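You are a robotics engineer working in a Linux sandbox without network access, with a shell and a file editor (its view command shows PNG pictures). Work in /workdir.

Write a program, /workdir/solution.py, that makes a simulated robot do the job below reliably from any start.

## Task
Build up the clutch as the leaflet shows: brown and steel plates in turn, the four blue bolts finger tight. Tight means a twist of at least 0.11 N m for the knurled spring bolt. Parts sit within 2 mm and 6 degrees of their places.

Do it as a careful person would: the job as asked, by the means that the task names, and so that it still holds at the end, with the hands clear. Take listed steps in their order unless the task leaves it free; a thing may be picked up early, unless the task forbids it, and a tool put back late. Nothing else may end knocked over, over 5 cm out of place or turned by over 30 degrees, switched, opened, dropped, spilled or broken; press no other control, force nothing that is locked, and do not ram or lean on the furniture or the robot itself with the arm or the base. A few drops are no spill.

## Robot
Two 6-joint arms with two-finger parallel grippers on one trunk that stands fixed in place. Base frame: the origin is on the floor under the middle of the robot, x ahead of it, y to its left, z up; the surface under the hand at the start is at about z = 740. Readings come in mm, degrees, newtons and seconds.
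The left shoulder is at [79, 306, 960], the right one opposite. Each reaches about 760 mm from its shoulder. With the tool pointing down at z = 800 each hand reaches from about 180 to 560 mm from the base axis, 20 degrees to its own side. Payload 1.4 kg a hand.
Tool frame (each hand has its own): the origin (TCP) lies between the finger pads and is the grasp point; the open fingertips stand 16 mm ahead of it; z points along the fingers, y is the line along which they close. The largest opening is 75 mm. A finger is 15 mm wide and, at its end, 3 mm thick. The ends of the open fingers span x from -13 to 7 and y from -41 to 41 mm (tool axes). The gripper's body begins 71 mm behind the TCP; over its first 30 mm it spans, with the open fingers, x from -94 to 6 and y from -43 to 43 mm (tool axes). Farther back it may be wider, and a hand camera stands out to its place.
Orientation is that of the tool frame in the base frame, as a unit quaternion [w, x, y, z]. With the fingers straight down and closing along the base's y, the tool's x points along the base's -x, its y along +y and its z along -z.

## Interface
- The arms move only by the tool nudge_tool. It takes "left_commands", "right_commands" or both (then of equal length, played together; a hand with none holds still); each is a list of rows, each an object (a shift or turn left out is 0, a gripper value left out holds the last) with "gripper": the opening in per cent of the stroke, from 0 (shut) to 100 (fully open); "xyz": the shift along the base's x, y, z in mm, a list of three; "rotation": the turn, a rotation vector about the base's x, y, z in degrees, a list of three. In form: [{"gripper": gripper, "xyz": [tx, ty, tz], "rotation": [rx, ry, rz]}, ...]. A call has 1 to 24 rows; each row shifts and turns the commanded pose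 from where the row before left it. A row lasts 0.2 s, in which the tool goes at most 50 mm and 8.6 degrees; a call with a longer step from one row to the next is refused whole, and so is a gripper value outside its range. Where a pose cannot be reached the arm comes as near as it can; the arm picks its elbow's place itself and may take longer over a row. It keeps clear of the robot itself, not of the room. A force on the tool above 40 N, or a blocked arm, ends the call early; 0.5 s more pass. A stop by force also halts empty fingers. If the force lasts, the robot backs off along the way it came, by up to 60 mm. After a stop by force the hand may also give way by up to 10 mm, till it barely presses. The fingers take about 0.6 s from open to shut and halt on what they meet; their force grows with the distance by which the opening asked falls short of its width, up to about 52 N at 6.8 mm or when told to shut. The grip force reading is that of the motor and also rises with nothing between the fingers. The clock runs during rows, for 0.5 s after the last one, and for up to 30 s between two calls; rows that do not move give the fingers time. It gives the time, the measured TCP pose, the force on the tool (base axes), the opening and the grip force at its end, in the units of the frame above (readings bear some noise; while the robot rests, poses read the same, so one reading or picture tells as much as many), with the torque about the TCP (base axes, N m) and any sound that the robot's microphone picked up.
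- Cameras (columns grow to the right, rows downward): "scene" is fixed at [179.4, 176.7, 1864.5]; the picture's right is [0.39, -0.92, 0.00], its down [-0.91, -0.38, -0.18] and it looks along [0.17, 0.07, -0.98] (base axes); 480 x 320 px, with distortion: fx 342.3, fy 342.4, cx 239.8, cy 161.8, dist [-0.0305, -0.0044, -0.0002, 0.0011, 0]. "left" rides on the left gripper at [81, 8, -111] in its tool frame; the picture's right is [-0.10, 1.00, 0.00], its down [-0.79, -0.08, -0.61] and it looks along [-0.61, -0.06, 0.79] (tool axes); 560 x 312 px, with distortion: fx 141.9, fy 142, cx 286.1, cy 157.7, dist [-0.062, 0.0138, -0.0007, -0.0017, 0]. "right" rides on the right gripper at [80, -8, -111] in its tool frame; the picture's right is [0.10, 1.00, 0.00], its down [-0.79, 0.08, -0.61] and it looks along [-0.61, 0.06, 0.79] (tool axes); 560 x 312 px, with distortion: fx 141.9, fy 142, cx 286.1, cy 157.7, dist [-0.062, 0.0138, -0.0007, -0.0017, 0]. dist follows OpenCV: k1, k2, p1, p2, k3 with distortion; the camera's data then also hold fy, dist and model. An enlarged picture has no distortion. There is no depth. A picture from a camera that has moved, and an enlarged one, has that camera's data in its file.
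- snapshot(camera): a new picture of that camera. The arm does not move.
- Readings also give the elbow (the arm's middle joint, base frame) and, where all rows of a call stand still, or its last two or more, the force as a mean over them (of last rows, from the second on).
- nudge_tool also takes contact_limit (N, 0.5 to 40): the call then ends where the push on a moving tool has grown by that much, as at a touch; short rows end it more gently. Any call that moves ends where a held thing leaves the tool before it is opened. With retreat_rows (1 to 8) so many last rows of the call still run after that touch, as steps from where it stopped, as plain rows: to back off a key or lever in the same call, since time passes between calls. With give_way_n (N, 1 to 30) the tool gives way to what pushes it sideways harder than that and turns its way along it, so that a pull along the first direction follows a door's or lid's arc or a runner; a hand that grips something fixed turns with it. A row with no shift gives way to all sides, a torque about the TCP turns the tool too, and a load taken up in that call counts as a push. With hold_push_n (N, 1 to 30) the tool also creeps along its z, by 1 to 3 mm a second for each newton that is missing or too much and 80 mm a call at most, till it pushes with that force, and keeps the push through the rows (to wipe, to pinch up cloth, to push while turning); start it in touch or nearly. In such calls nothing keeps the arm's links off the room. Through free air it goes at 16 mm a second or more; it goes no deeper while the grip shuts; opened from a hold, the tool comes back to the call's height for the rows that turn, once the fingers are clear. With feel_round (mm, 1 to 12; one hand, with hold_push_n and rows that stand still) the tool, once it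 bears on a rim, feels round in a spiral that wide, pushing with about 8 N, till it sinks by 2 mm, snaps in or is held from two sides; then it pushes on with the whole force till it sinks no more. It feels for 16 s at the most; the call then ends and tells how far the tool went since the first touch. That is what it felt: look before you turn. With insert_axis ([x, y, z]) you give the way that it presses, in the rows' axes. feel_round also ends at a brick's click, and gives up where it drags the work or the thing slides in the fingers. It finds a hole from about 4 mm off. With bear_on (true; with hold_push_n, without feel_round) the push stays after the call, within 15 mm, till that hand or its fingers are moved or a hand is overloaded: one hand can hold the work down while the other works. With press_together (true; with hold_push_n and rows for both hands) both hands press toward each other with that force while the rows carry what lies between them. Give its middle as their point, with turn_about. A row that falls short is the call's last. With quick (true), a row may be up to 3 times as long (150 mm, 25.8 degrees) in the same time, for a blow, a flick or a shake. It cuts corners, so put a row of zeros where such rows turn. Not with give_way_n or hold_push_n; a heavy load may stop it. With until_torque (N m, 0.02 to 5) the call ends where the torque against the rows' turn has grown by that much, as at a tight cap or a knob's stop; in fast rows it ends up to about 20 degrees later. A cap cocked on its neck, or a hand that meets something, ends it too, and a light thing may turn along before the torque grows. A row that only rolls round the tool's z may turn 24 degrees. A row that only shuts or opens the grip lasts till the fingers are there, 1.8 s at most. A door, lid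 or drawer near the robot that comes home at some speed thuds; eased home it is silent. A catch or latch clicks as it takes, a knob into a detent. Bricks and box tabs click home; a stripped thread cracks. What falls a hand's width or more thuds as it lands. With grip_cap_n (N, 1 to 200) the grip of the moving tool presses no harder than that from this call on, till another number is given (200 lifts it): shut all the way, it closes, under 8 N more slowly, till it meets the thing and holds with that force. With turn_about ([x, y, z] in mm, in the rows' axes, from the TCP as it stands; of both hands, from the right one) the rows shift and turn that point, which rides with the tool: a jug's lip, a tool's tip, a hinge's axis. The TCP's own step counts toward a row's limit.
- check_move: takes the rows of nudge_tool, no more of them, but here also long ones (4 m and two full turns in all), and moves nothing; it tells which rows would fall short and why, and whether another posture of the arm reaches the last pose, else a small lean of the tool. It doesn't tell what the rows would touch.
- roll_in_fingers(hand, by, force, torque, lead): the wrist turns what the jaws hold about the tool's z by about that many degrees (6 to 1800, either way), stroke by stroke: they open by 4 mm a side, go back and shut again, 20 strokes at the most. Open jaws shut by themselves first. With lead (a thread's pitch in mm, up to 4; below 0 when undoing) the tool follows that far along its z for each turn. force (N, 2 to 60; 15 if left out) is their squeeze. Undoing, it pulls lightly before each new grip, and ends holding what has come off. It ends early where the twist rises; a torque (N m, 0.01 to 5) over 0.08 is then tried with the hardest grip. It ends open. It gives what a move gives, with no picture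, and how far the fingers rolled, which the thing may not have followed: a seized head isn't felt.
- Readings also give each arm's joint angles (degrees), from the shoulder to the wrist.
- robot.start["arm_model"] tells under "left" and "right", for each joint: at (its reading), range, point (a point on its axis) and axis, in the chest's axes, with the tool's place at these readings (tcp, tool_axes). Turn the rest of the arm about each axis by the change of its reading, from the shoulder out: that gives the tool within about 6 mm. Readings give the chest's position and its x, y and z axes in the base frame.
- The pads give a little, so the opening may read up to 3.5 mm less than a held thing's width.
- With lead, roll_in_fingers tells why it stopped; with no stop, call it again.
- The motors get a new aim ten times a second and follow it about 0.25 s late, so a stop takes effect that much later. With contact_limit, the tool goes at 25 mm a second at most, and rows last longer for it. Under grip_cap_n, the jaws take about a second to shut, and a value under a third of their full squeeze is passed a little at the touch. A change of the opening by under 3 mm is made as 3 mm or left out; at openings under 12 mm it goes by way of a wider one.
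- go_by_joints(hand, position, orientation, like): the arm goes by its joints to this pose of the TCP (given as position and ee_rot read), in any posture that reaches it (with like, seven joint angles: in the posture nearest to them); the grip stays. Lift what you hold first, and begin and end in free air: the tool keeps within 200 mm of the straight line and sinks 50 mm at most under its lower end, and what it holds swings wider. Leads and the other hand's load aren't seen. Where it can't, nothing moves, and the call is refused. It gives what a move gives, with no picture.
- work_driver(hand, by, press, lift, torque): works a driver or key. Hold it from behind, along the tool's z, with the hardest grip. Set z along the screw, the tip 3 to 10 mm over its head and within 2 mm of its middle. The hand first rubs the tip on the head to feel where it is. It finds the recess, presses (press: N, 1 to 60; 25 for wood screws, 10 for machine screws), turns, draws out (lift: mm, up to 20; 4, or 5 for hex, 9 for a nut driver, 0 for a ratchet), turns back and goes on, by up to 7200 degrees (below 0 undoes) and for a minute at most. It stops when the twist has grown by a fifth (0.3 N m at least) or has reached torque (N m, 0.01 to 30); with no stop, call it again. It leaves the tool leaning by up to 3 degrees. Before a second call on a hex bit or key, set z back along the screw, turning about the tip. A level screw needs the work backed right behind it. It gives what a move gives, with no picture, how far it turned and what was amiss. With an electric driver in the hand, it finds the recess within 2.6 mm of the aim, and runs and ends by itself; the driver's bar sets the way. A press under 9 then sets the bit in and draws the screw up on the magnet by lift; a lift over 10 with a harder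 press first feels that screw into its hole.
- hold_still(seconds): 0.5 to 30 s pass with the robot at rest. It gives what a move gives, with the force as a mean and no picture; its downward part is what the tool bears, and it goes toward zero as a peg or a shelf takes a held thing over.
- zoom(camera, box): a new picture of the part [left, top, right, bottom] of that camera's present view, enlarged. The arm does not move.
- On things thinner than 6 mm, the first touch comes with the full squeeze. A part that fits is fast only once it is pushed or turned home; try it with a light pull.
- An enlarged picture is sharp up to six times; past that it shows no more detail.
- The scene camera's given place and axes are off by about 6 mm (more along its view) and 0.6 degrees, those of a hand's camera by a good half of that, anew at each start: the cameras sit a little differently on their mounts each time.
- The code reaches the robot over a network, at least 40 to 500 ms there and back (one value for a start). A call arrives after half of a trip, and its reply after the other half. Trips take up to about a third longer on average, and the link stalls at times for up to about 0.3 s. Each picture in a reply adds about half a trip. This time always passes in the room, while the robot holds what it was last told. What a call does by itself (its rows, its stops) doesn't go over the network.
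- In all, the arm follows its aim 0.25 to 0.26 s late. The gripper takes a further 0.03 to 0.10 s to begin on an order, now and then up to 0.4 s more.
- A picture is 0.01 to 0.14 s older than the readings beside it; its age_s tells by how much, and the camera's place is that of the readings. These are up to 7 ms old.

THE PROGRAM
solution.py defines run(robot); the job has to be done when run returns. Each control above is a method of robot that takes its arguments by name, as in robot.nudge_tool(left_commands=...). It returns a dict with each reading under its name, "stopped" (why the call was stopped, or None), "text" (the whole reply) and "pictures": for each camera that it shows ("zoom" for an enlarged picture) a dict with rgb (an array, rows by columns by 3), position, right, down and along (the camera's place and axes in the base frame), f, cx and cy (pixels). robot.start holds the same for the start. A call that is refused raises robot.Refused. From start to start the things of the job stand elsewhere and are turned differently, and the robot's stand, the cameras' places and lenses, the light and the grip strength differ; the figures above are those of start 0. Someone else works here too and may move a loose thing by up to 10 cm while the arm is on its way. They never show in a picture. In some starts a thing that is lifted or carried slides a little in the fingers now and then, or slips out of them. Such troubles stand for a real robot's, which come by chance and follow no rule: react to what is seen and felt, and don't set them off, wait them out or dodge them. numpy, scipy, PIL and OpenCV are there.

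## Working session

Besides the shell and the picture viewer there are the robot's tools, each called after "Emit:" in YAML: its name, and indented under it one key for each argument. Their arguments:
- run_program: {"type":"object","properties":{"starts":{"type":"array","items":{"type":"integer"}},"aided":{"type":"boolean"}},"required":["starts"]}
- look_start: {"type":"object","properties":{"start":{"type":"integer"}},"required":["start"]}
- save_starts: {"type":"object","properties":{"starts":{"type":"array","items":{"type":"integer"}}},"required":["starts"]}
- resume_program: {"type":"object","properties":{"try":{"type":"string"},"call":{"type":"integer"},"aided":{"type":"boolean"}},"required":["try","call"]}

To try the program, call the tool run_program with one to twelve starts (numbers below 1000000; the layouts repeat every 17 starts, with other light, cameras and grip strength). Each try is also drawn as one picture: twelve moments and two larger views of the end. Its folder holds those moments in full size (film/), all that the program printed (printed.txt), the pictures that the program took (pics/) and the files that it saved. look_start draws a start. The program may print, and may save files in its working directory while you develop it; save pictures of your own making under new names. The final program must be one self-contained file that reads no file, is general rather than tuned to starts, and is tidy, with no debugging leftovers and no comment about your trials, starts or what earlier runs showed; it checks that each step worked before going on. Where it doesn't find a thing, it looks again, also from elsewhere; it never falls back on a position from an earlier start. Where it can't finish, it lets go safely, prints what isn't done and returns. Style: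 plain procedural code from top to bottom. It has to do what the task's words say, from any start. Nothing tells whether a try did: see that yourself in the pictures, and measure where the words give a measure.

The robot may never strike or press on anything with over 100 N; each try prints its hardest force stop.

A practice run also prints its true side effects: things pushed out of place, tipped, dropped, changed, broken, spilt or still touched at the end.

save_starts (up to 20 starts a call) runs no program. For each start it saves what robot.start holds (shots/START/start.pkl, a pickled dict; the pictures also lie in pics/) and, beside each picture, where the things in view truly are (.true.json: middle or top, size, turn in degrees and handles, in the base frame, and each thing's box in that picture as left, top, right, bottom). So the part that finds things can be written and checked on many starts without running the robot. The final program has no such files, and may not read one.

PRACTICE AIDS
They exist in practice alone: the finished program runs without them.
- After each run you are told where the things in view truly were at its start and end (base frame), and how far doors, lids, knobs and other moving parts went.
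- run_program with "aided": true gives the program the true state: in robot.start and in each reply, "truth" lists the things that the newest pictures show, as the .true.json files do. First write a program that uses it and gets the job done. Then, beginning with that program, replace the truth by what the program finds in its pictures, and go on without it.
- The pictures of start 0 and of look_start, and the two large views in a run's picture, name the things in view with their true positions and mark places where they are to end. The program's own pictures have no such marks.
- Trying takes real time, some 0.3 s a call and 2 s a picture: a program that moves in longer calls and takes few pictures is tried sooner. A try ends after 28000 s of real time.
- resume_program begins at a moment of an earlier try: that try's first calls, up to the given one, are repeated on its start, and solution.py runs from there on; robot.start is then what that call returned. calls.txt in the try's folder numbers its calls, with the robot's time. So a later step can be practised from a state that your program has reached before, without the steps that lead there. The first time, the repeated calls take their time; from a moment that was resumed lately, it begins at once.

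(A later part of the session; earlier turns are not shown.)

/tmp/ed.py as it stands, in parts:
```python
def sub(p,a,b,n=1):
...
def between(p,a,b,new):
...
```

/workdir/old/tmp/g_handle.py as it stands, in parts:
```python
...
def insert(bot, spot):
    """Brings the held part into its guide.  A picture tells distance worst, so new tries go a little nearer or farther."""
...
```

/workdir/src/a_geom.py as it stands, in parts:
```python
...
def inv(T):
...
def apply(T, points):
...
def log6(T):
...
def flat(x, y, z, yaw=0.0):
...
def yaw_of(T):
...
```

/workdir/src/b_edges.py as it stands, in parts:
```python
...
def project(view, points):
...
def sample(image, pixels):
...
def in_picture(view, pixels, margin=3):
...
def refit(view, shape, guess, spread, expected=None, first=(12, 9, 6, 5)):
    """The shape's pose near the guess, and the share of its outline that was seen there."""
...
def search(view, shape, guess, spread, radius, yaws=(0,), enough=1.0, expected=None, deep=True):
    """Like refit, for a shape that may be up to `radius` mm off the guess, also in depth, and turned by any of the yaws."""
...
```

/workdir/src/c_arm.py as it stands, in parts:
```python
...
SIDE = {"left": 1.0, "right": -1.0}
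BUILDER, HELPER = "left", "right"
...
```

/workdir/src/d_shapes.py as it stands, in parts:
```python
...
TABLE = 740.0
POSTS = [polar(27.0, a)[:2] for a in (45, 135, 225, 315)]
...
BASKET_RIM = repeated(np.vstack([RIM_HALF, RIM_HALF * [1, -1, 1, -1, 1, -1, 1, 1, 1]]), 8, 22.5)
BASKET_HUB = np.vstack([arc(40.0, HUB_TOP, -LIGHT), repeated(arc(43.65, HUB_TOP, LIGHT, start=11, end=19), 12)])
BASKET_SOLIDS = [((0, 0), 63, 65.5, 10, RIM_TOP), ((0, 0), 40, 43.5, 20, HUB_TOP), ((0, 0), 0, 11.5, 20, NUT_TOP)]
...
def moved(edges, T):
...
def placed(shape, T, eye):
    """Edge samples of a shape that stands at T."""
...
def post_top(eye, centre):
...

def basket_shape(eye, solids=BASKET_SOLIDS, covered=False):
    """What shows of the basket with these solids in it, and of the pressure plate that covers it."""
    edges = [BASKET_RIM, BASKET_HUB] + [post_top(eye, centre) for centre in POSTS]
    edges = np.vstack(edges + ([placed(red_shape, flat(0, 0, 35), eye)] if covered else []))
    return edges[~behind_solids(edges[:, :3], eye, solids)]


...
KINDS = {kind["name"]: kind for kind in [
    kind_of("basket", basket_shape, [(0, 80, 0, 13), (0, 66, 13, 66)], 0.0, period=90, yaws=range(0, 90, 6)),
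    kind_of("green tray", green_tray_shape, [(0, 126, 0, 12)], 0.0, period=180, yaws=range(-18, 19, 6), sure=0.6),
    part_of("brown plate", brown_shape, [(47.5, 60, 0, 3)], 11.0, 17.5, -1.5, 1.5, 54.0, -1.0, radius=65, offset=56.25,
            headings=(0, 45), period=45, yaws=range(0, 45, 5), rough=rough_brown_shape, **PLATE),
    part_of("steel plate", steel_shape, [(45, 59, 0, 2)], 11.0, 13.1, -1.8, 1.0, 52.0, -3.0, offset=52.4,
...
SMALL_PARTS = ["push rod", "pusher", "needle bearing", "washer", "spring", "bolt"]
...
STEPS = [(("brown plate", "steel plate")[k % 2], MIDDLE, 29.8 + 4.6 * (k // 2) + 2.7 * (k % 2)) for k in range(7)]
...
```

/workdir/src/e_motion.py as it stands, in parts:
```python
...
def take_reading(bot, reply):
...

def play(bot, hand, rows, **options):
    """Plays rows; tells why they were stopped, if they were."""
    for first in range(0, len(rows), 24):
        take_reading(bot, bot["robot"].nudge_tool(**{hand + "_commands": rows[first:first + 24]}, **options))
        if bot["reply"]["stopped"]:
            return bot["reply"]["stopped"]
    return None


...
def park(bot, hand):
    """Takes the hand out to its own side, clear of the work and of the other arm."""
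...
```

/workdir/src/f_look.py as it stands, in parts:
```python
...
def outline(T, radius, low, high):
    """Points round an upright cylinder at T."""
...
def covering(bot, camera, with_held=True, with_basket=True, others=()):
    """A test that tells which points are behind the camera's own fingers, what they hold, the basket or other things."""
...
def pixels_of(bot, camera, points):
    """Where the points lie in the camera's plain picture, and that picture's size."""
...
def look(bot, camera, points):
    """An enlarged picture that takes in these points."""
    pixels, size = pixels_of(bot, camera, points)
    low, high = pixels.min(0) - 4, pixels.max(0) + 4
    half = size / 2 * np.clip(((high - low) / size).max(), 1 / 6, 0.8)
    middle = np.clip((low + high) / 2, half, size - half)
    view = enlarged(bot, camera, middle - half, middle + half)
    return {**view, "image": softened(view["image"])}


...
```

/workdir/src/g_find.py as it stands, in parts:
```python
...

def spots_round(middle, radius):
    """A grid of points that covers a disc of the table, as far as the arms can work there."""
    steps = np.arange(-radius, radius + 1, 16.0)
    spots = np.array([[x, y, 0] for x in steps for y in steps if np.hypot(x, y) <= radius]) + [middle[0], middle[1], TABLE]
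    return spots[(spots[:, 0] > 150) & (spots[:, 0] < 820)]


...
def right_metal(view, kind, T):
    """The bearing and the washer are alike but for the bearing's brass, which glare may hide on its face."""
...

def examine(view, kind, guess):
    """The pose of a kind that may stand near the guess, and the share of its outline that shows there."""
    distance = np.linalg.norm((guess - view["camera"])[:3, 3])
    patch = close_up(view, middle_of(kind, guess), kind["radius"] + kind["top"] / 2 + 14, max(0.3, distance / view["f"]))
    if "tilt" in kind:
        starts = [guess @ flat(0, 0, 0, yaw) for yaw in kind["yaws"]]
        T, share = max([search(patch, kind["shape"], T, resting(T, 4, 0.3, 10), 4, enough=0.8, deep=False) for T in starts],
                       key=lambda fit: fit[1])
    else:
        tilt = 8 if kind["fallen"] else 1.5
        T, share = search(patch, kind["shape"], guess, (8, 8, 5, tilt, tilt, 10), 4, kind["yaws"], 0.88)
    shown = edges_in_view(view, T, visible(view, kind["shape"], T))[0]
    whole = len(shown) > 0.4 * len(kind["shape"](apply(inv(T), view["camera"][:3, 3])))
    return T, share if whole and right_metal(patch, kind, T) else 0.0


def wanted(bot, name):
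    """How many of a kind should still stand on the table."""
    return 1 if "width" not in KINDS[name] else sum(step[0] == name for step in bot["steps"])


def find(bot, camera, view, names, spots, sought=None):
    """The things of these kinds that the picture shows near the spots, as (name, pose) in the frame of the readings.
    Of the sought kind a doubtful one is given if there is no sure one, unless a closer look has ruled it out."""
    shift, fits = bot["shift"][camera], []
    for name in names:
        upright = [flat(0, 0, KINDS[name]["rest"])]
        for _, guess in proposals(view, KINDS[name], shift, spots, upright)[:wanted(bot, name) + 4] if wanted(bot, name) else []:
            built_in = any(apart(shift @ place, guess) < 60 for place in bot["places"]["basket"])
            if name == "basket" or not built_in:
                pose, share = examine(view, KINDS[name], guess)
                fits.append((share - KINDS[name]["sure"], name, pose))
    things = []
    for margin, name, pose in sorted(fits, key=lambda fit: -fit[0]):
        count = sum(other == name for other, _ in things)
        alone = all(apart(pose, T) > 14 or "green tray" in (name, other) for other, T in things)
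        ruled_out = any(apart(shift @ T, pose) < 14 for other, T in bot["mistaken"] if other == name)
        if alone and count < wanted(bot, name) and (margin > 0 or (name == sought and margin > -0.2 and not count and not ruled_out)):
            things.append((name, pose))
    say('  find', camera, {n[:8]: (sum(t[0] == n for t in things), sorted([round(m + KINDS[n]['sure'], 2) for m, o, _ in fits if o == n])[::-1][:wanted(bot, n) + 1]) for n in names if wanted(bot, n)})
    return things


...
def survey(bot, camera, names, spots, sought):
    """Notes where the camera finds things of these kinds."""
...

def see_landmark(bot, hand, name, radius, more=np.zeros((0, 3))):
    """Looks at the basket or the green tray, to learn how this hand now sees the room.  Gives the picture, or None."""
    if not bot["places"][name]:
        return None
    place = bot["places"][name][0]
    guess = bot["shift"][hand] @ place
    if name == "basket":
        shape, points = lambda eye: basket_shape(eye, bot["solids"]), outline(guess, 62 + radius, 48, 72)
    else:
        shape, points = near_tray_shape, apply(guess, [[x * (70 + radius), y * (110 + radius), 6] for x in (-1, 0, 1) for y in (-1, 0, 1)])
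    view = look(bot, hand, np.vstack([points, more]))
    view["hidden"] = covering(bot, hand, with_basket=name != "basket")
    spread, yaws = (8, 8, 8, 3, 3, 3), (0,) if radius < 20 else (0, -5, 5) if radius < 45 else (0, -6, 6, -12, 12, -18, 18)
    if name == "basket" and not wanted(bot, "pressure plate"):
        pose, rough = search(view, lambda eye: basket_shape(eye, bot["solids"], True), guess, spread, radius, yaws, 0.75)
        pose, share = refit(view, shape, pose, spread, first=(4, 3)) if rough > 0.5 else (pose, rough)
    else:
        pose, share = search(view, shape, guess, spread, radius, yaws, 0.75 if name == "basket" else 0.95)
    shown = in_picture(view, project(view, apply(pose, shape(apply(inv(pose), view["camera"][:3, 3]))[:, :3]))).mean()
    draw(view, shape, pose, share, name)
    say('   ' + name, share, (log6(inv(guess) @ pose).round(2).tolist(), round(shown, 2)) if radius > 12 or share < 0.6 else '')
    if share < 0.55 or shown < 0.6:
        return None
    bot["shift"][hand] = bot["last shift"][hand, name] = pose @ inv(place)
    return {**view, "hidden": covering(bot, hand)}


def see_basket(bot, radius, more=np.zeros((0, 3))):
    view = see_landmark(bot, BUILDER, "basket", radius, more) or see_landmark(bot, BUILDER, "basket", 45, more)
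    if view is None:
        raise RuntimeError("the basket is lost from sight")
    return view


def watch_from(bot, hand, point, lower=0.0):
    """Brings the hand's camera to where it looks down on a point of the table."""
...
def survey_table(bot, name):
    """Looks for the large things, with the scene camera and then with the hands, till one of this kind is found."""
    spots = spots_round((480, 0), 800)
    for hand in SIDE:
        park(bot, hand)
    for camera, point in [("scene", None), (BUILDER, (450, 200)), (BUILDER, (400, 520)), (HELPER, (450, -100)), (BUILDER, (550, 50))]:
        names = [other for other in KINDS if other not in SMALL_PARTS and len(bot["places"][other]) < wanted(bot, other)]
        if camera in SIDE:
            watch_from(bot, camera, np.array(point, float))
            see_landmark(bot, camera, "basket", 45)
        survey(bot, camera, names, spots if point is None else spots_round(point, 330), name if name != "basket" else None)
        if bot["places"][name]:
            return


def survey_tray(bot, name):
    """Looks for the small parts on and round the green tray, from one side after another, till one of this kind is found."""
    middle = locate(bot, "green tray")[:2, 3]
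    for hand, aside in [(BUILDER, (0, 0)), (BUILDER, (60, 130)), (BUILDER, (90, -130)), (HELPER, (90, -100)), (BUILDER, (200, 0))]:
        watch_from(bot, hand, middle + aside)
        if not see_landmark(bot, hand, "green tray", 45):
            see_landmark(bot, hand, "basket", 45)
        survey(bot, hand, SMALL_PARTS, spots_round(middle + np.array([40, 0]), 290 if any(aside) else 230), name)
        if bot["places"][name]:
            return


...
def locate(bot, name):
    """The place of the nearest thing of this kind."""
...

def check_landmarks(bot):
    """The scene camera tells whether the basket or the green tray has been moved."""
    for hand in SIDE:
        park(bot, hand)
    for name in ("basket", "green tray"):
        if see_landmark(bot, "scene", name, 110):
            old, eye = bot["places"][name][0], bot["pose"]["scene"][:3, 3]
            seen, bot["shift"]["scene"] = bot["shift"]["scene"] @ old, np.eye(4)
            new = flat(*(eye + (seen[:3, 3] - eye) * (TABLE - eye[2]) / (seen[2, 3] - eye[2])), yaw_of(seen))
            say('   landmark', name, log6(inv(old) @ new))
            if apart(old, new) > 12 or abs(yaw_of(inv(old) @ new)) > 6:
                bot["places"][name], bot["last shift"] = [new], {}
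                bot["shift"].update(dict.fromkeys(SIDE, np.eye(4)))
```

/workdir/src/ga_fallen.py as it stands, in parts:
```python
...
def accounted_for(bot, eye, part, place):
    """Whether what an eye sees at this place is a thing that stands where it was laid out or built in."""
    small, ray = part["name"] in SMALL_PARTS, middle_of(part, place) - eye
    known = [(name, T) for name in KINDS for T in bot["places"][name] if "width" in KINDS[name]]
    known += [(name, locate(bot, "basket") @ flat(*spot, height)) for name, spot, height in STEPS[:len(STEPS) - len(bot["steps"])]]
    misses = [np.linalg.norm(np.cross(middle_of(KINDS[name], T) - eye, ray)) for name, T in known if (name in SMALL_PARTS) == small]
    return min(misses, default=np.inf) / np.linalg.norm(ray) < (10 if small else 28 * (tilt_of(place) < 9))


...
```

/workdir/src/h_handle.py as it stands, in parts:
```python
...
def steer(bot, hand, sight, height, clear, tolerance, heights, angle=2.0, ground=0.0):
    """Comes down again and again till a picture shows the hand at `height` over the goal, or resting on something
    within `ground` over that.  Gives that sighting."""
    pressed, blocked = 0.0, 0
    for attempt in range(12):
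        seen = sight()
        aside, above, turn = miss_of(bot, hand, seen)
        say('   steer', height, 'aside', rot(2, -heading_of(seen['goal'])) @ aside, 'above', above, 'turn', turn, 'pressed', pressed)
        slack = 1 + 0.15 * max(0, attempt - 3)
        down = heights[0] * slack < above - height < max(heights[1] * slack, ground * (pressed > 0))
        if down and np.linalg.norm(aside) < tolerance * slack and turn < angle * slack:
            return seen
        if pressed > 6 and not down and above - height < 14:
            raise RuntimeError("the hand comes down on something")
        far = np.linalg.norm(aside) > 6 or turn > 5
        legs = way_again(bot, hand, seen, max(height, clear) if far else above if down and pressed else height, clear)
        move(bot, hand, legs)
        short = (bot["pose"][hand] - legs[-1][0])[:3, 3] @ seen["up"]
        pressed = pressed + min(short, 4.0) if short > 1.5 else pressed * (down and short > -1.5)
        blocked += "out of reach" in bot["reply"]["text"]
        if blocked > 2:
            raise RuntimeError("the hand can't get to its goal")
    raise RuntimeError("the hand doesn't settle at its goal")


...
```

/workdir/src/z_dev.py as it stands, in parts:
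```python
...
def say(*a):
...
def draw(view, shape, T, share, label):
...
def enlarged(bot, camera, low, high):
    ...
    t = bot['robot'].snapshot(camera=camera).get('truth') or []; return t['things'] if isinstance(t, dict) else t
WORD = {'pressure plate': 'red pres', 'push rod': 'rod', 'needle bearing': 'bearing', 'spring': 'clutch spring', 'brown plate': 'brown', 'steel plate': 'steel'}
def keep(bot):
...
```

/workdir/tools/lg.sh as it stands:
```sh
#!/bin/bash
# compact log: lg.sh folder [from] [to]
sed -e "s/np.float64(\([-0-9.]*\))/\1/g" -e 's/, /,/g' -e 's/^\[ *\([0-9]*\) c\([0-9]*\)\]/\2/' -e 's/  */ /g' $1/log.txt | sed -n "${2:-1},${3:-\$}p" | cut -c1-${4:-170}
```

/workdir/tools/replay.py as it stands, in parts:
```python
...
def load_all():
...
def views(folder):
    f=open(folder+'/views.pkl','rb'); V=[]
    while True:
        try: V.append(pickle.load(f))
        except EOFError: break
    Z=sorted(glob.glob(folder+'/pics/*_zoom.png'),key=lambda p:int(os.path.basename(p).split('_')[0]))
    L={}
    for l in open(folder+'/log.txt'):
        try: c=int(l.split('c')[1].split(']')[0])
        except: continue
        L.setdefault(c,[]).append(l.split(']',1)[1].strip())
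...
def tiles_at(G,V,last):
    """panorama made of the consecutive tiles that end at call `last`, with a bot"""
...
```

View /tmp/m.png

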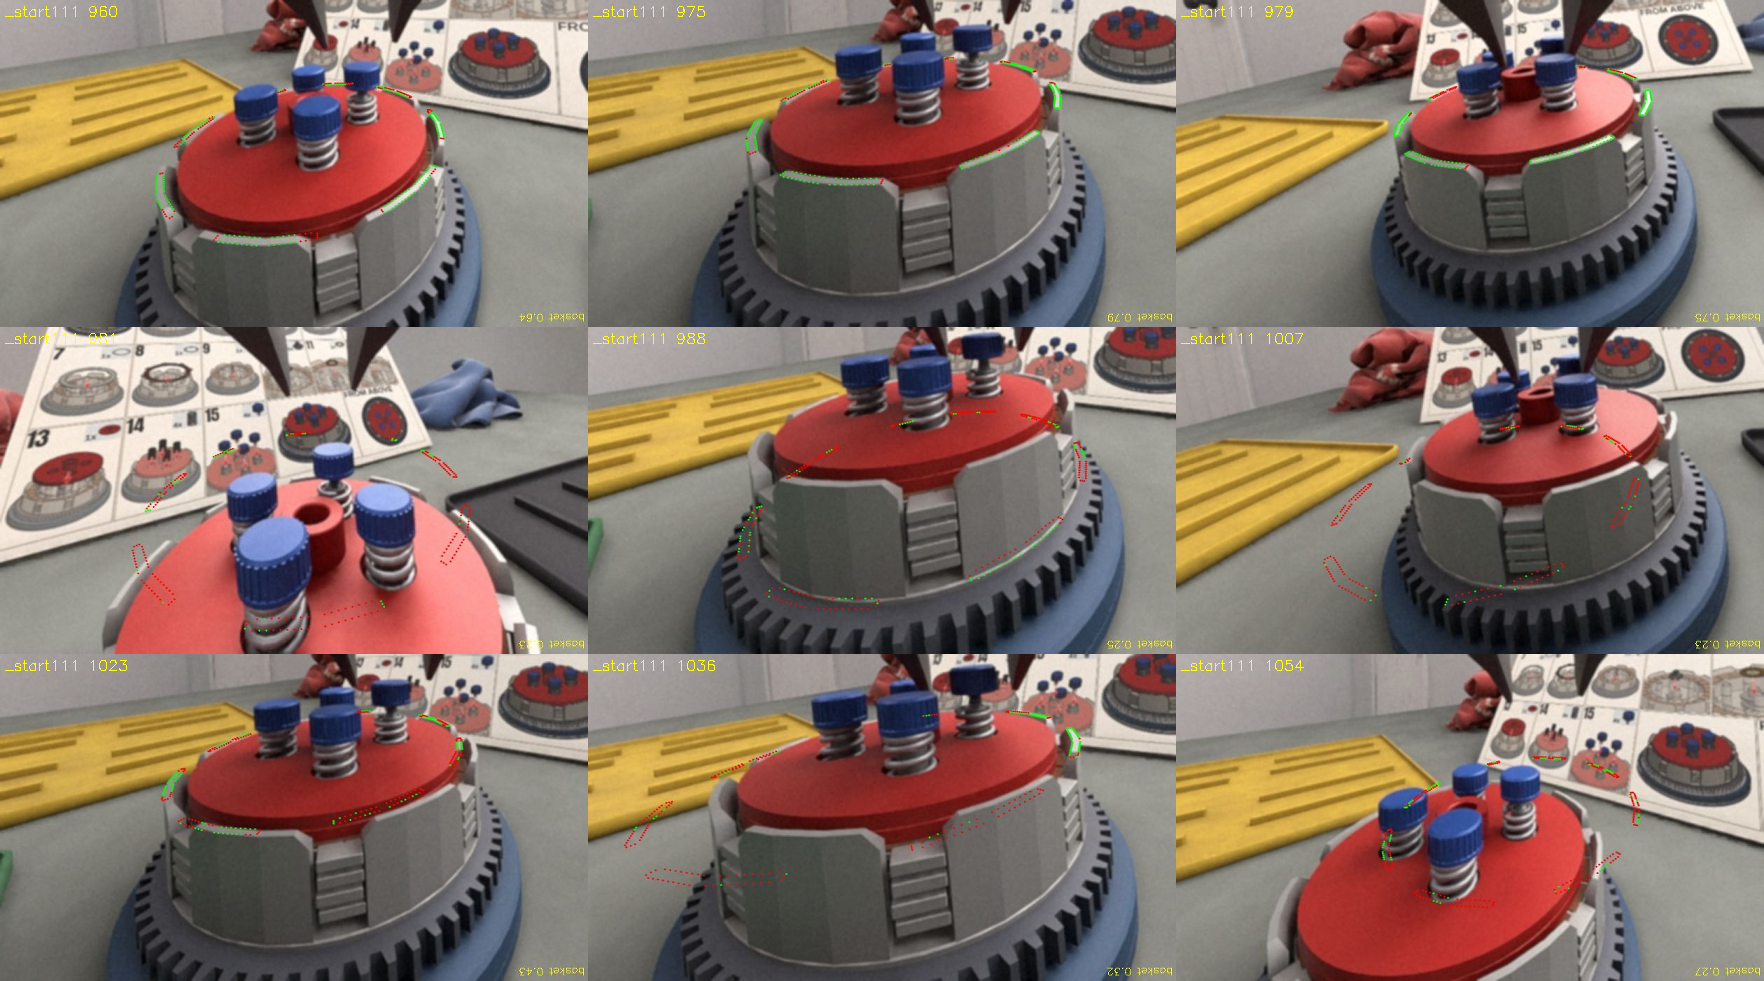

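```bash
cd /workdir; cat /tmp/ed.py; cat > /tmp/e1.py <<'E'
exec(open('/tmp/ed.py').read())
# A: rows that fall short
sub('e_motion','''def play(bot, hand, rows, **options):
    """Plays rows; tells why they were stopped, if they were."""
    for first in range(0, len(rows), 24):
        take_reading(bot, bot["robot"].nudge_tool(**{hand + "_commands": rows[first:first + 24]}, **options))
        if bot["reply"]["stopped"]:
            return bot["reply"]["stopped"]
    return None
''','''def fell_short(bot):
    """Whether the last call ended early at a row that the arm couldn't reach."""
    return "out of reach" in bot["reply"]["text"]


def play(bot, hand, rows, **options):
    """Plays rows; tells why they were stopped, if they were."""
    for first in range(0, len(rows), 24):
        take_reading(bot, bot["robot"].nudge_tool(**{hand + "_commands": rows[first:first + 24]}, **options))
        if bot["reply"]["stopped"] or fell_short(bot):
            break
    return bot["reply"]["stopped"]
''')
sub('h_handle','blocked += "out of reach" in bot["reply"]["text"]','blocked += fell_short(bot)')
# B: pictures at rest
sub('f_look','''    """An enlarged picture that takes in these points."""
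    pixels, size = pixels_of(bot, camera, points)
    low, high = pixels.min(0) - 4, pixels.max(0) + 4
    half = size / 2 * np.clip(((high - low) / size).max(), 1 / 6, 0.8)
    middle = np.clip((low + high) / 2, half, size - half)
    view = enlarged(bot, camera, middle - half, middle + half)
    return''','''    """An enlarged picture that takes in these points.  It is taken again while the arm still sways."""
    for _ in range(4):
        pixels, size = pixels_of(bot, camera, points)
        low, high, before = pixels.min(0) - 4, pixels.max(0) + 4, bot["pose"][camera]
        half = size / 2 * np.clip(((high - low) / size).max(), 1 / 6, 0.8)
        middle = np.clip((low + high) / 2, half, size - half)
        view = enlarged(bot, camera, middle - half, middle + half)
        if np.linalg.norm((bot["pose"][camera] - before)[:3, 3]) < 1.0:
            break
        say('   sway', (bot["pose"][camera] - before)[:3, 3])
        take_reading(bot, bot["robot"].hold_still(seconds=0.6))
    return''')
E
python3 /tmp/e1.py; tools/lg.sh runs/034_start103 1 3000 200 | grep -B6 "fell short" | head -40
```

```text
def sub(p,a,b,n=1):
    s=open('/workdir/src/'+p).read(); assert s.count(a)>=1,(p,a); open('/workdir/src/'+p,'w').write(s.replace(a,b) if n==0 else s.replace(a,b,n))
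def between(p,a,b,new):
    s=open('/workdir/src/'+p).read(); i=s.index(a); j=s.index(b,i) if b else len(s); open('/workdir/src/'+p,'w').write(s[:i]+new+s[j:])
700 found washer [-14.93,24.75,-46.36,-21.53,-12.72,29.46] 39.12 0 False
700 plan left washer [507.0,164.0,798.0] w 25.6 head -61 lean 10 40 cost 113 197
702 green tray 0.37 ([21.0,-24.78,-18.92,-2.28,-0.37,-0.19],1.0)
703 fallen left washer 32 [(0.57,[359.0,286.0,10.0],49),(0.18,[383.0,294.0,20.0],42),(0.17,[399.0,267.0,3.0],3),(0.11,[330.0,334.0,-6.0],1)]
703 found washer [4.8,8.11,16.8,-91.55,12.43,87.77] 49.46 0 False
703 plan left washer [507.0,164.0,798.0] w 25.6 head 31 lean 40 32 cost 127 188
705 TROUBLE washer RuntimeError the left arm fell short of its goal
707 TROUBLE washer RuntimeError the left arm fell short of its goalTraceback (most recent call last):
  File "/tmp/e1.py", line 3, in <module>
    sub('e_motion','''def play(bot, hand, rows, **options):
    ~~~^^^^^^^^^^^^^^^^^^^^^^^^^^^^^^^^^^^^^^^^^^^^^^^^^^^^
        """Plays rows; tells why they were stopped, if they were."""
        ^^^^^^^^^^^^^^^^^^^^^^^^^^^^^^^^^^^^^^^^^^^^^^^^^^^^^^^^^^^^
    ...<16 lines>...
        return bot["reply"]["stopped"]
        ^^^^^^^^^^^^^^^^^^^^^^^^^^^^^^
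    ''')
    ^^^^
  File "<string>", line 3, in sub
FileNotFoundError: [Errno 2] No such file or directory: '/workdir/src/e_motion'
```

```bash
cd /workdir; sed -i "s#'/workdir/src/'+p#'/workdir/src/'+p.replace('.py','')+'.py'#g" /tmp/ed.py; python3 /tmp/e1.py; sed -n '700,712p' runs/034_start103/calls.txt; tools/lg.sh runs/034_start103 1 3000 200 | awk '$1>=690 && $1<=730' | head -30; python3 - <<'E'
import sys; sys.path.insert(0,'/workdir/tools')
from replay import *
G=load_all()
for c in (705,707):
    b=pickle.load(open('/workdir/runs/034_start103/bot%d.pkl'%c,'rb')); T=b['pose']['left']; print(T[:3,3].round(),G['inverse']('left',T), G['heading_of'](T), 180-G['tilt_of'](T))
for v in views('/workdir/runs/034_start103'):
    if 699<=v['call']<=712: T=v['pose']; print(v['call'],v['hand'],T[:3,3].round(),G['inverse']('left',T))
E
```

```text
700 801.4 s zoom
701 807.5 s nudge_tool
702 807.5 s zoom
703 808.1 s zoom
704 816.9 s nudge_tool
705 819.1 s nudge_tool
706 820.1 s nudge_tool
707 823.3 s nudge_tool
708 824.3 s nudge_tool
709 826.6 s nudge_tool
710 831.6 s nudge_tool
711 831.6 s zoom
712 831.9 s zoom
690 fallen left washer 230 [(0.42,[436.0,-23.0,10.0],41),(0.41,[514.0,-20.0,14.0],41),(0.35,[455.0,41.0,8.0],41),(0.31,[543.0,-4.0,11.0],9)]
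692 basket 0.91 ([-3.96,-4.69,-4.34,-0.62,0.59,-0.39],1.0)
697 fallen left washer 230 [(0.39,[450.0,46.0,20.0],47),(0.32,[499.0,-14.0,22.0],46),(0.29,[536.0,-23.0,21.0],36),(0.23,[549.0,-37.0,3.0],34)]
697 plan left washer [507.0,164.0,798.0] w 25.6 head -91 lean 24 28 cost 72 127
699 green tray 0.29 ([0.87,1.35,-20.74,-0.55,-0.25,1.72],1.0)
700 fallen left washer 32 [(0.51,[346.0,295.0,-1.0],39),(0.48,[347.0,295.0,-1.0],40)]
700 found washer [-14.93,24.75,-46.36,-21.53,-12.72,29.46] 39.12 0 False
700 plan left washer [507.0,164.0,798.0] w 25.6 head -61 lean 10 40 cost 113 197
702 green tray 0.37 ([21.0,-24.78,-18.92,-2.28,-0.37,-0.19],1.0)
703 fallen left washer 32 [(0.57,[359.0,286.0,10.0],49),(0.18,[383.0,294.0,20.0],42),(0.17,[399.0,267.0,3.0],3),(0.11,[330.0,334.0,-6.0],1)]
703 found washer [4.8,8.11,16.8,-91.55,12.43,87.77] 49.46 0 False
703 plan left washer [507.0,164.0,798.0] w 25.6 head 31 lean 40 32 cost 127 188
705 TROUBLE washer RuntimeError the left arm fell short of its goal
707 TROUBLE washer RuntimeError the left arm fell short of its goal
711 basket 0.98 ([0.33,-0.38,-6.2,0.64,-0.58,0.11],1.0)
711 landmark basket [-3.6,5.09,0.0,0.0,0.0,0.11]
712 green tray 0.21 ([-4.39,0.28,-2.1,-0.63,-0.38,1.6],1.0)
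714 green tray 0.27 ([-87.01,-9.6,8.85,2.88,-1.03,2.62],0.88)
715 basket 0.94 ([14.23,16.75,10.26,2.14,-1.55,0.65],1.0)
729 find left {'washer': (0,[0.34,0.23]),'spring': (2,[0.94,0.82,0.61,0.34,0.18]),'bolt': (4,[0.92,0.92,0.91,0.83,0.49])}
[365. 245. 789.] [-16.66797166  36.81699654 125.89240726  13.90241157  37.2549178   17.30743184] 40.231846265077955 52.82121385371987
[354. 268. 838.] [-16.96051013  22.30701512 124.20167128  30.69163072  49.16131174  13.63753536] 32.50113159851886 40.91774514064903
699 left [304. 206. 812.] [ 41.95843202  22.37383971 127.23679154  36.20775699 112.69323019 -45.96940647]
700 left [304. 207. 812.] [ 41.95850354  22.37868665 127.23456204  36.21420645 112.69450261 -45.96935611]
702 left [340. 256. 794.] [ 15.4040079   15.47789475 133.39575624  20.82351262  89.96566514 -45.90046872]
703 left [340. 256. 794.] [ 15.39333583  15.51487895 133.39162904  20.73888544  89.96250614 -45.9122663 ]
711 scene [  32.  865. 1513.] None
712 scene [  32.  865. 1513.] None
```

```bash
cd /workdir; cat > /tmp/e2.py <<'E'
exec(open('/tmp/ed.py').read())
# C: the green tray
sub('g_find','''def examine(view, kind, guess):''','''def green_inside(view, T):
    red, green, blue = sample(view["image"], project(view, apply(T, spots_round((480, 0), 64) * [0.9, 1.5, 0] - [432, 0, -4]))[None])[0].T
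    return (green > 1.12 * np.maximum(red, blue)).mean() > 0.5


def examine(view, kind, guess):''')
sub('g_find','''    red, green, blue = sample(view["image"], project(view, apply(T, spots_round((480, 0), 64) * [0.9, 1.5, 0] - [432, 0, -4]))[None])[0].T
    return (green > 1.12 * np.maximum(red, blue)).mean() > 0.5
''','''    """Whether most of the floor of a tray at T is green."""
    points = apply(T, [[x, y, 4] for x in range(-60, 61, 15) for y in range(-100, 101, 20)])
    red, green, blue = sample(view["image"], project(view, points)[None])[0].T
    return (green > 1.1 * np.maximum(red, blue)).mean() > 0.5
''')
sub('g_find','''    return T, share if whole and right_metal(patch, kind, T) else 0.0''',
'''    likely = green_inside(view, T) if kind["name"] == "green tray" else right_metal(patch, kind, T)
    return T, share if whole and likely else 0.0''')
sub('g_find','''[("scene", None), (BUILDER, (450, 200)), (BUILDER, (400, 520)), (HELPER, (450, -100)), (BUILDER, (550, 50))]:''',
'''[("scene", None), (BUILDER, (360, 160)), (HELPER, (450, -100)), (BUILDER, (400, 520)), (BUILDER, (550, 120))]:''')
sub('g_find','''name if name != "basket" else None)''','''name if "width" in KINDS[name] else None)''')
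sub('g_find','''    middle = locate(bot, "green tray")[:2, 3]
    for hand, aside in [(BUILDER, (0, 0)), (BUILDER, (60, 130)), (BUILDER, (90, -130)), (HELPER, (90, -100)), (BUILDER, (200, 0))]:
        watch_from(bot, hand, middle + aside)
        if not see_landmark(bot, hand, "green tray", 45):
            see_landmark(bot, hand, "basket", 45)
        survey(bot, hand, SMALL_PARTS, spots_round(middle + np.array([40, 0]), 290 if any(aside) else 230), name)
''','''    for hand, aside in [(BUILDER, (0, 0)), (BUILDER, (-30, 0)), (BUILDER, (60, 130)), (BUILDER, (90, -130)), (HELPER, (90, -100)), (BUILDER, (200, 0))]:
        middle = locate(bot, "green tray")[:2, 3]
        watch_from(bot, hand, middle + aside)
        tray_gone = not see_landmark(bot, hand, "green tray", 45) and see_landmark(bot, hand, "basket", 45)
        names = SMALL_PARTS + ["green tray"] * bool(tray_gone)
        survey(bot, hand, names, spots_round(middle + np.array([40, 0]), 290 if any(aside) else 230), name)
''')
# D, E: landmarks
between('g_find','def see_landmark','def see_basket','''def fit_landmark(bot, camera, name, radius, more=np.zeros((0, 3))):
    """A picture of the basket or the green tray, and its pose there; None in place of the pose if it isn't seen."""
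    guess = bot["shift"][camera] @ bot["places"][name][0]
    if name == "basket":
        shape, points = partial(basket_shape, solids=bot["solids"]), outline(guess, 62 + radius, 48, 72)
    else:
        shape, points = near_tray_shape, apply(guess, [[x * (70 + radius), y * (110 + radius), 6] for x in (-1, 0, 1) for y in (-1, 0, 1)])
    view = look(bot, camera, np.vstack([points, more]))
    view["hidden"] = covering(bot, camera, with_basket=name != "basket")
    spread, yaws = (8, 8, 8, 3, 3, 3), (0,) if radius < 20 else (0, -5, 5) if radius < 45 else (0, -6, 6, -12, 12, -18, 18)
    tops = [(KINDS[part]["shape"], flat(*spot, height)) for part, spot, height in built_steps(bot) if part in ("pressure plate", "bolt")]
    if name == "basket" and tops:
        pose, rough = search(view, partial(shape, tops=tops), guess, spread, radius, yaws, 0.75)
        pose, share = refit(view, shape, pose, spread, first=(4, 3)) if rough > 0.5 else (pose, rough)
    else:
        pose, share = search(view, shape, guess, spread, radius, yaws, 0.75 if name == "basket" else 0.95)
    shown = in_picture(view, project(view, apply(pose, shape(apply(inv(pose), view["camera"][:3, 3]))[:, :3]))).mean()
    draw(view, shape, pose, share, name)
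    say('   ' + name, share, (log6(inv(guess) @ pose).round(2).tolist(), round(shown, 2)) if radius > 12 or share < 0.6 else '')
    return view, pose if share > 0.55 and shown > (0.4 if share > 0.8 else 0.6) else None


def see_landmark(bot, hand, name, radius, more=np.zeros((0, 3))):
    """Looks at the basket or the green tray, to learn how this hand now sees the room.  Gives the picture, or None."""
    view, pose = fit_landmark(bot, hand, name, radius, more) if bot["places"][name] else (None, None)
    if pose is None:
        return None
    bot["shift"][hand] = bot["last shift"][hand, name] = pose @ inv(bot["places"][name][0])
    return {**view, "hidden": covering(bot, hand)}


''')
between('g_find','def check_landmarks',None,'''def check_landmarks(bot):
    """The scene camera tells whether the basket or the green tray has been moved.  It can't tell distances along its view."""
    for hand in SIDE:
        park(bot, hand)
    for name in [name for name in ("basket", "green tray") if bot["places"][name]]:
        old, eye, seen = bot["places"][name][0], bot["pose"]["scene"][:3, 3], fit_landmark(bot, "scene", name, 110)[1]
        if seen is not None:
            ray = (seen[:3, 3] - eye) / np.linalg.norm(seen[:3, 3] - eye)
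            say('   landmark', name, np.linalg.norm(np.cross(old[:3, 3] - eye, ray)), yaw_of(inv(old) @ seen))
            if np.linalg.norm(np.cross(old[:3, 3] - eye, ray)) > 14 or abs(yaw_of(inv(old) @ seen)) > 6:
                bot["places"][name], bot["last shift"] = [flat(*(eye + ray * (TABLE - eye[2]) / ray[2]), yaw_of(seen))], {}
                bot["shift"].update(dict.fromkeys(SIDE, np.eye(4)))
''')
sub('g_find','''def wanted(bot, name):''','''def built_steps(bot):
    return STEPS[:len(STEPS) - len(bot["steps"])]


def wanted(bot, name):''')
sub('ga_fallen','in STEPS[:len(STEPS) - len(bot["steps"])]]','in built_steps(bot)]')
sub('d_shapes','''def basket_shape(eye, solids=BASKET_SOLIDS, covered=False):
    """What shows of the basket with these solids in it, and of the pressure plate that covers it."""
    edges = [BASKET_RIM, BASKET_HUB] + [post_top(eye, centre) for centre in POSTS]
    edges = np.vstack(edges + ([placed(red_shape, flat(0, 0, 35), eye)] if covered else []))
''','''def basket_shape(eye, solids=BASKET_SOLIDS, tops=()):
    """What shows of the basket with these solids in it, and of the parts on top, each a shape and its pose."""
    edges = np.vstack([BASKET_RIM, BASKET_HUB] + [post_top(eye, centre) for centre in POSTS] + [placed(shape, T, eye) for shape, T in tops])
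''')
E
python3 /tmp/e2.py; cat > /tmp/a5.py <<'E'
# green tray by hand panorama and by scene
import sys; sys.path.insert(0,'/workdir/tools')
from replay import *
import re
from multiprocessing import Pool
def job(a):
    s,which=a
    G=load_all(); folder='/workdir/runs/034_start%d'%s; V=views(folder)
    L=[(int(re.search(r' c(\d+)\]',l).group(1)),l) for l in open(folder+'/log.txt') if 'find ' in l]
    calls={'scene':[c for c,l in L if 'scene' in l][:1],'hand':[c for c,l in L if "'push rod'" in l and 'left' in l][:1],'late':[324]}[which]
    bot,view=tiles_at(G,V,calls[0]); cam='scene' if which!='hand' else 'left'
    true=bot['places']['green tray']; bot['places']['green tray']=[]; bot['mistaken']=[]
    out=[]; G['say']=lambda *a: out.append(a[2])
    t=time.time(); f=G['find'](bot,cam,view,['green tray'],G['spots_round']((480,0),800) if cam=='scene' else G['spots_round']((360,160),330))
    p=[(G['inv'](bot['shift'][cam])@T) for _,T in f]
    return s,which,str(out).replace('np.float64',''),[(T[:3,3].round().tolist(),round(G['yaw_of'](T),1)) for T in p],[T[:2,3].round().tolist() for T in true],round(time.time()-t,1)
J=[(s,w) for s in (102,103,104,105,106,107,109,111,112,116,117,118) for w in ('scene','hand')]+[(103,'late')]
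with Pool(4) as P:
    for r in P.imap(job,J): print(*r)
E
nproc; python3 /tmp/a5.py
```

```text
2
102 scene [{'green tr': (1, [0.98, 0.51])}] [([308.0, 276.0, 736.0], np.float64(-6.7))] [] 6.2
102 hand [{'green tr': (0, [0.6, 0.47])}] [] [[308.0, 276.0]] 12.9
103 scene [{'green tr': (0, [0.0, 0.0])}] [] [] 5.4
103 hand [{'green tr': (1, [0.66, 0.34])}] [([306.0, 194.0, 740.0], np.float64(0.2))] [[444.0, 222.0]] 15.8
104 scene [{'green tr': (1, [0.93, 0.48])}] [([405.0, 67.0, 740.0], np.float64(-2.8))] [] 4.0
104 hand [{'green tr': (1, [0.88, 0.73])}] [([405.0, 67.0, 740.0], np.float64(-2.8))] [[405.0, 67.0]] 11.6
105 scene [{'green tr': (1, [0.91, 0.51])}] [([306.0, 120.0, 730.0], np.float64(-4.6))] [] 4.5
105 hand [{'green tr': (1, [0.88, 0.53])}] [([307.0, 120.0, 739.0], np.float64(-4.5))] [[306.0, 120.0]] 10.3
106 scene [{'green tr': (1, [0.98, 0.53])}] [([443.0, 112.0, 744.0], np.float64(-1.5))] [] 4.8
106 hand [{'green tr': (1, [0.97, 0.51])}] [([442.0, 112.0, 740.0], np.float64(-1.5))] [[443.0, 112.0]] 11.5
107 scene [{'green tr': (1, [0.98, 0.55])}] [([314.0, 210.0, 731.0], np.float64(-5.2))] [] 5.2
107 hand [{'green tr': (1, [0.97, 0.5])}] [([314.0, 210.0, 739.0], np.float64(-5.2))] [[314.0, 210.0]] 10.5
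109 scene [{'green tr': (1, [0.76, 0.68])}] [([400.0, 69.0, 732.0], np.float64(0.4))] [] 5.4
109 hand [{'green tr': (1, [0.91, 0.51])}] [([400.0, 69.0, 739.0], np.float64(0.4))] [[400.0, 69.0]] 9.6
111 scene [{'green tr': (1, [0.95, 0.63])}] [([402.0, 167.0, 750.0], np.float64(0.0))] [] 4.9
111 hand [{'green tr': (1, [0.95, 0.48])}] [([401.0, 167.0, 739.0], np.float64(-0.0))] [[402.0, 167.0]] 10.4
112 scene [{'green tr': (1, [0.62, 0.25])}] [([293.0, 110.0, 735.0], np.float64(-0.3))] [] 4.3
112 hand [{'green tr': (1, [0.99, 0.49])}] [([293.0, 110.0, 739.0], np.float64(-0.3))] [[293.0, 110.0]] 10.3
116 scene [{'green tr': (1, [0.99, 0.51])}] [([357.0, 20.0, 749.0], np.float64(-3.2))] [] 5.0
116 hand [{'green tr': (1, [0.99, 0.51])}] [([358.0, 20.0, 739.0], np.float64(-3.2))] [[357.0, 20.0]] 10.3
117 scene [{'green tr': (1, [0.94, 0.39])}] [([393.0, 122.0, 743.0], np.float64(-4.1))] [] 6.1
117 hand [{'green tr': (1, [0.96, 0.64])}] [([393.0, 122.0, 740.0], np.float64(-4.1))] [[393.0, 122.0]] 10.7
118 scene [{'green tr': (1, [0.99, 0.51])}] [([474.0, 20.0, 744.0], np.float64(-1.7))] [] 5.3
118 hand [{'green tr': (1, [0.94, 0.82])}] [([473.0, 20.0, 740.0], np.float64(-1.7))] [[474.0, 20.0]] 5.9
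103 late [{'green tr': (0, [0.0, 0.0])}] [] [] 4.1
```

```bash
cd /workdir && ls src && wc -l src/*.py && cat build.sh && cat /tmp/ed.py && cat src/z_dev.py
```

```text
a_geom.py
b_edges.py
c_arm.py
d_shapes.py
e_motion.py
f_look.py
g_find.py
ga_fallen.py
h_handle.py
ha_seat.py
i_bolts.py
j_main.py
z_dev.py
    78 src/a_geom.py
   255 src/b_edges.py
    47 src/c_arm.py
   260 src/d_shapes.py
   173 src/e_motion.py
    95 src/f_look.py
   244 src/g_find.py
   144 src/ga_fallen.py
   531 src/h_handle.py
    93 src/ha_seat.py
   145 src/i_bolts.py
   100 src/j_main.py
    64 src/z_dev.py
  2229 total
#!/bin/bash
# usage: build.sh extra files...  (concatenates $(ls src/[a-y]*_*.py | LC_ALL=C sort), dev hooks and the given files into solution.py)
cd /workdir; cat $(ls src/[a-y]*_*.py | LC_ALL=C sort) src/z_dev.py "$@" > solution.py; python3 -c "import ast;ast.parse(open('solution.py').read())"

def sub(p,a,b,n=1):
    s=open('/workdir/src/'+p.replace('.py','')+'.py').read(); assert s.count(a)>=1,(p,a); open('/workdir/src/'+p.replace('.py','')+'.py','w').write(s.replace(a,b) if n==0 else s.replace(a,b,n))
def between(p,a,b,new):
    s=open('/workdir/src/'+p.replace('.py','')+'.py').read(); i=s.index(a); j=s.index(b,i) if b else len(s); open('/workdir/src/'+p.replace('.py','')+'.py','w').write(s[:i]+new+s[j:])


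# ---- development hooks (not part of the final program)
import time, pickle, traceback
DEV = {'n': 0, 't0': time.time(), 'calls': 0, 't': 0.0}
def say(*a):
    print('[%4d c%d]' % (DEV['t'], DEV['calls']), *[np.round(x, 2).tolist() if isinstance(x, (np.ndarray, float)) else x for x in a], file=open('log.txt', 'a'))
def draw(view, shape, T, share, label):
    if 'im' not in view['slopes']: view['slopes']['im'] = [cv2.resize(np.clip(view['image'], 0, 255).astype(np.uint8)[:, :, ::-1], None, fx=1.5, fy=1.5, interpolation=cv2.INTER_CUBIC), 0]
    im = view['slopes']['im']; E, px, n = edges_in_view(view, T, visible(view, shape, T))
    if len(E):
        off, st = match_edges(view, px, n, E[:, 6:], 2)
        for u, o, s in zip(px, off, st):
            cv2.circle(im[0], tuple(np.round(((u + .5) * 1.5 - .5) * 8).astype(int)), 6, (0, 255, 0) if s > 0 and abs(o) < 1 else (0, 0, 255), -1, cv2.LINE_AA, 3)
    im[1] += 1
    cv2.putText(im[0], '%s %.2f' % (label, share), (4, 18 * im[1]), 0, .5, (0, 255, 255), 1)
    cv2.imwrite('v%04d.jpg' % DEV['calls'], im[0], [1, 80])
_enlarged = enlarged
def enlarged(bot, camera, low, high):
    v = _enlarged(bot, camera, low, high); h = bot['held'].get(camera); DEV['n'] += 1
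    pickle.dump(dict(n=DEV['n'], call=DEV['calls'], hand=camera, camera=v['camera'], pose=bot['pose'][camera], mount=bot['mount'][camera], opening=bot['opening'].get(camera, 0), shift=bot['shift'][camera],
                     places={k: bot['places'][k] for k in ('basket', 'green tray')}, solids=bot['solids'], held=h and {k: h[k] for k in h if k != 'part'}, name=h and h['part']['name'], step=len(STEPS) - len(bot['steps'])), open('views.pkl', 'ab'))
    return v
class Spy:
    def __init__(self, robot): self.r = robot; self.start = robot.start; self.Refused = robot.Refused
    def __getattr__(self, k):
        f = getattr(self.r, k)
        def g(**a):
            if time.time() - DEV['t0'] > DEV.get('limit', 9500): raise TimeoutError('dev limit')
            DEV['calls'] += 1; r = f(**a); DEV['t'] = r.get('t', DEV['t'])
            if r.get('stopped'): say('STOP', r['stopped'], r.get('left_wrist_force'), r.get('right_wrist_force'))
            for l in r.get('text', '').split('\n'):
                if 'sound' in l or 'short' in l: say('TEXT', l[:200])
            return r
        return g
_connect = connect
def connect(robot):
    pickle.dump(robot.start['pictures'], open('lens.pkl', 'wb')); return _connect(Spy(robot))
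def true_things(bot, camera='left'):
    t = bot['robot'].snapshot(camera=camera).get('truth') or []; return t['things'] if isinstance(t, dict) else t
WORD = {'pressure plate': 'red pres', 'push rod': 'rod', 'needle bearing': 'bearing', 'spring': 'clutch spring', 'brown plate': 'brown', 'steel plate': 'steel'}
def keep(bot):
    pickle.dump({k: v for k, v in bot.items() if k not in ('robot', 'reply', 'held', 'lens', 'first scene')}, open('bot%d.pkl' % DEV['calls'], 'wb'))
def done_hook(bot, name, spot):
    t = true_things(bot) if 'truth' in bot['robot'].start else []; b = [x for x in t if 'basket' in x['name']]
    if b:
        c = b[0]['centre']; t = [x for x in t if WORD.get(name, name) in x['name'] and np.hypot(x['centre'][0] - c[0], x['centre'][1] - c[1]) < 70]
        say('TRUE', name, c[:2], b[0]['yaw'], [(x['centre'][0] - c[0], x['centre'][1] - c[1], x['foot_top_z'], x['tilt']) for x in t])
    say('DONE', len(STEPS) - len(bot['steps']), name, 'real %d cpu %d' % (time.time() - DEV['t0'], time.process_time())); keep(bot)
def trouble_hook(bot, name, trouble):
    say('TROUBLE', name, type(trouble).__name__, trouble)
    if not isinstance(trouble, RuntimeError): say(traceback.format_exc())
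    keep(bot)
    if bot['loose'] is not None and 'truth' in bot['robot'].start:
        say('LOOSE', name, bot['loose'], [(x['centre'], x['foot_top_z'], x['tilt']) for x in true_things(bot) if WORD.get(name, name) in x['name'] and 'tray' not in x['name']])
ERRORS = lambda robot: (RuntimeError, ValueError, cv2.error, robot.Refused)
def resume(robot, path):
    bot = pickle.load(open(path, 'rb')); bot['robot'] = Spy(robot); bot['lens'] = bot.get('lens') or pickle.load(open(path.rsplit('/', 1)[0] + '/lens.pkl', 'rb')); bot['held'] = dict.fromkeys(SIDE)
    take_reading(bot, bot['robot'].hold_still(seconds=0.5)); return bot
_run = run
def run(robot):
    try: _run(robot)
    except TimeoutError: say('LIMIT')
    except Exception: say('CRASH', traceback.format_exc()); raise
```

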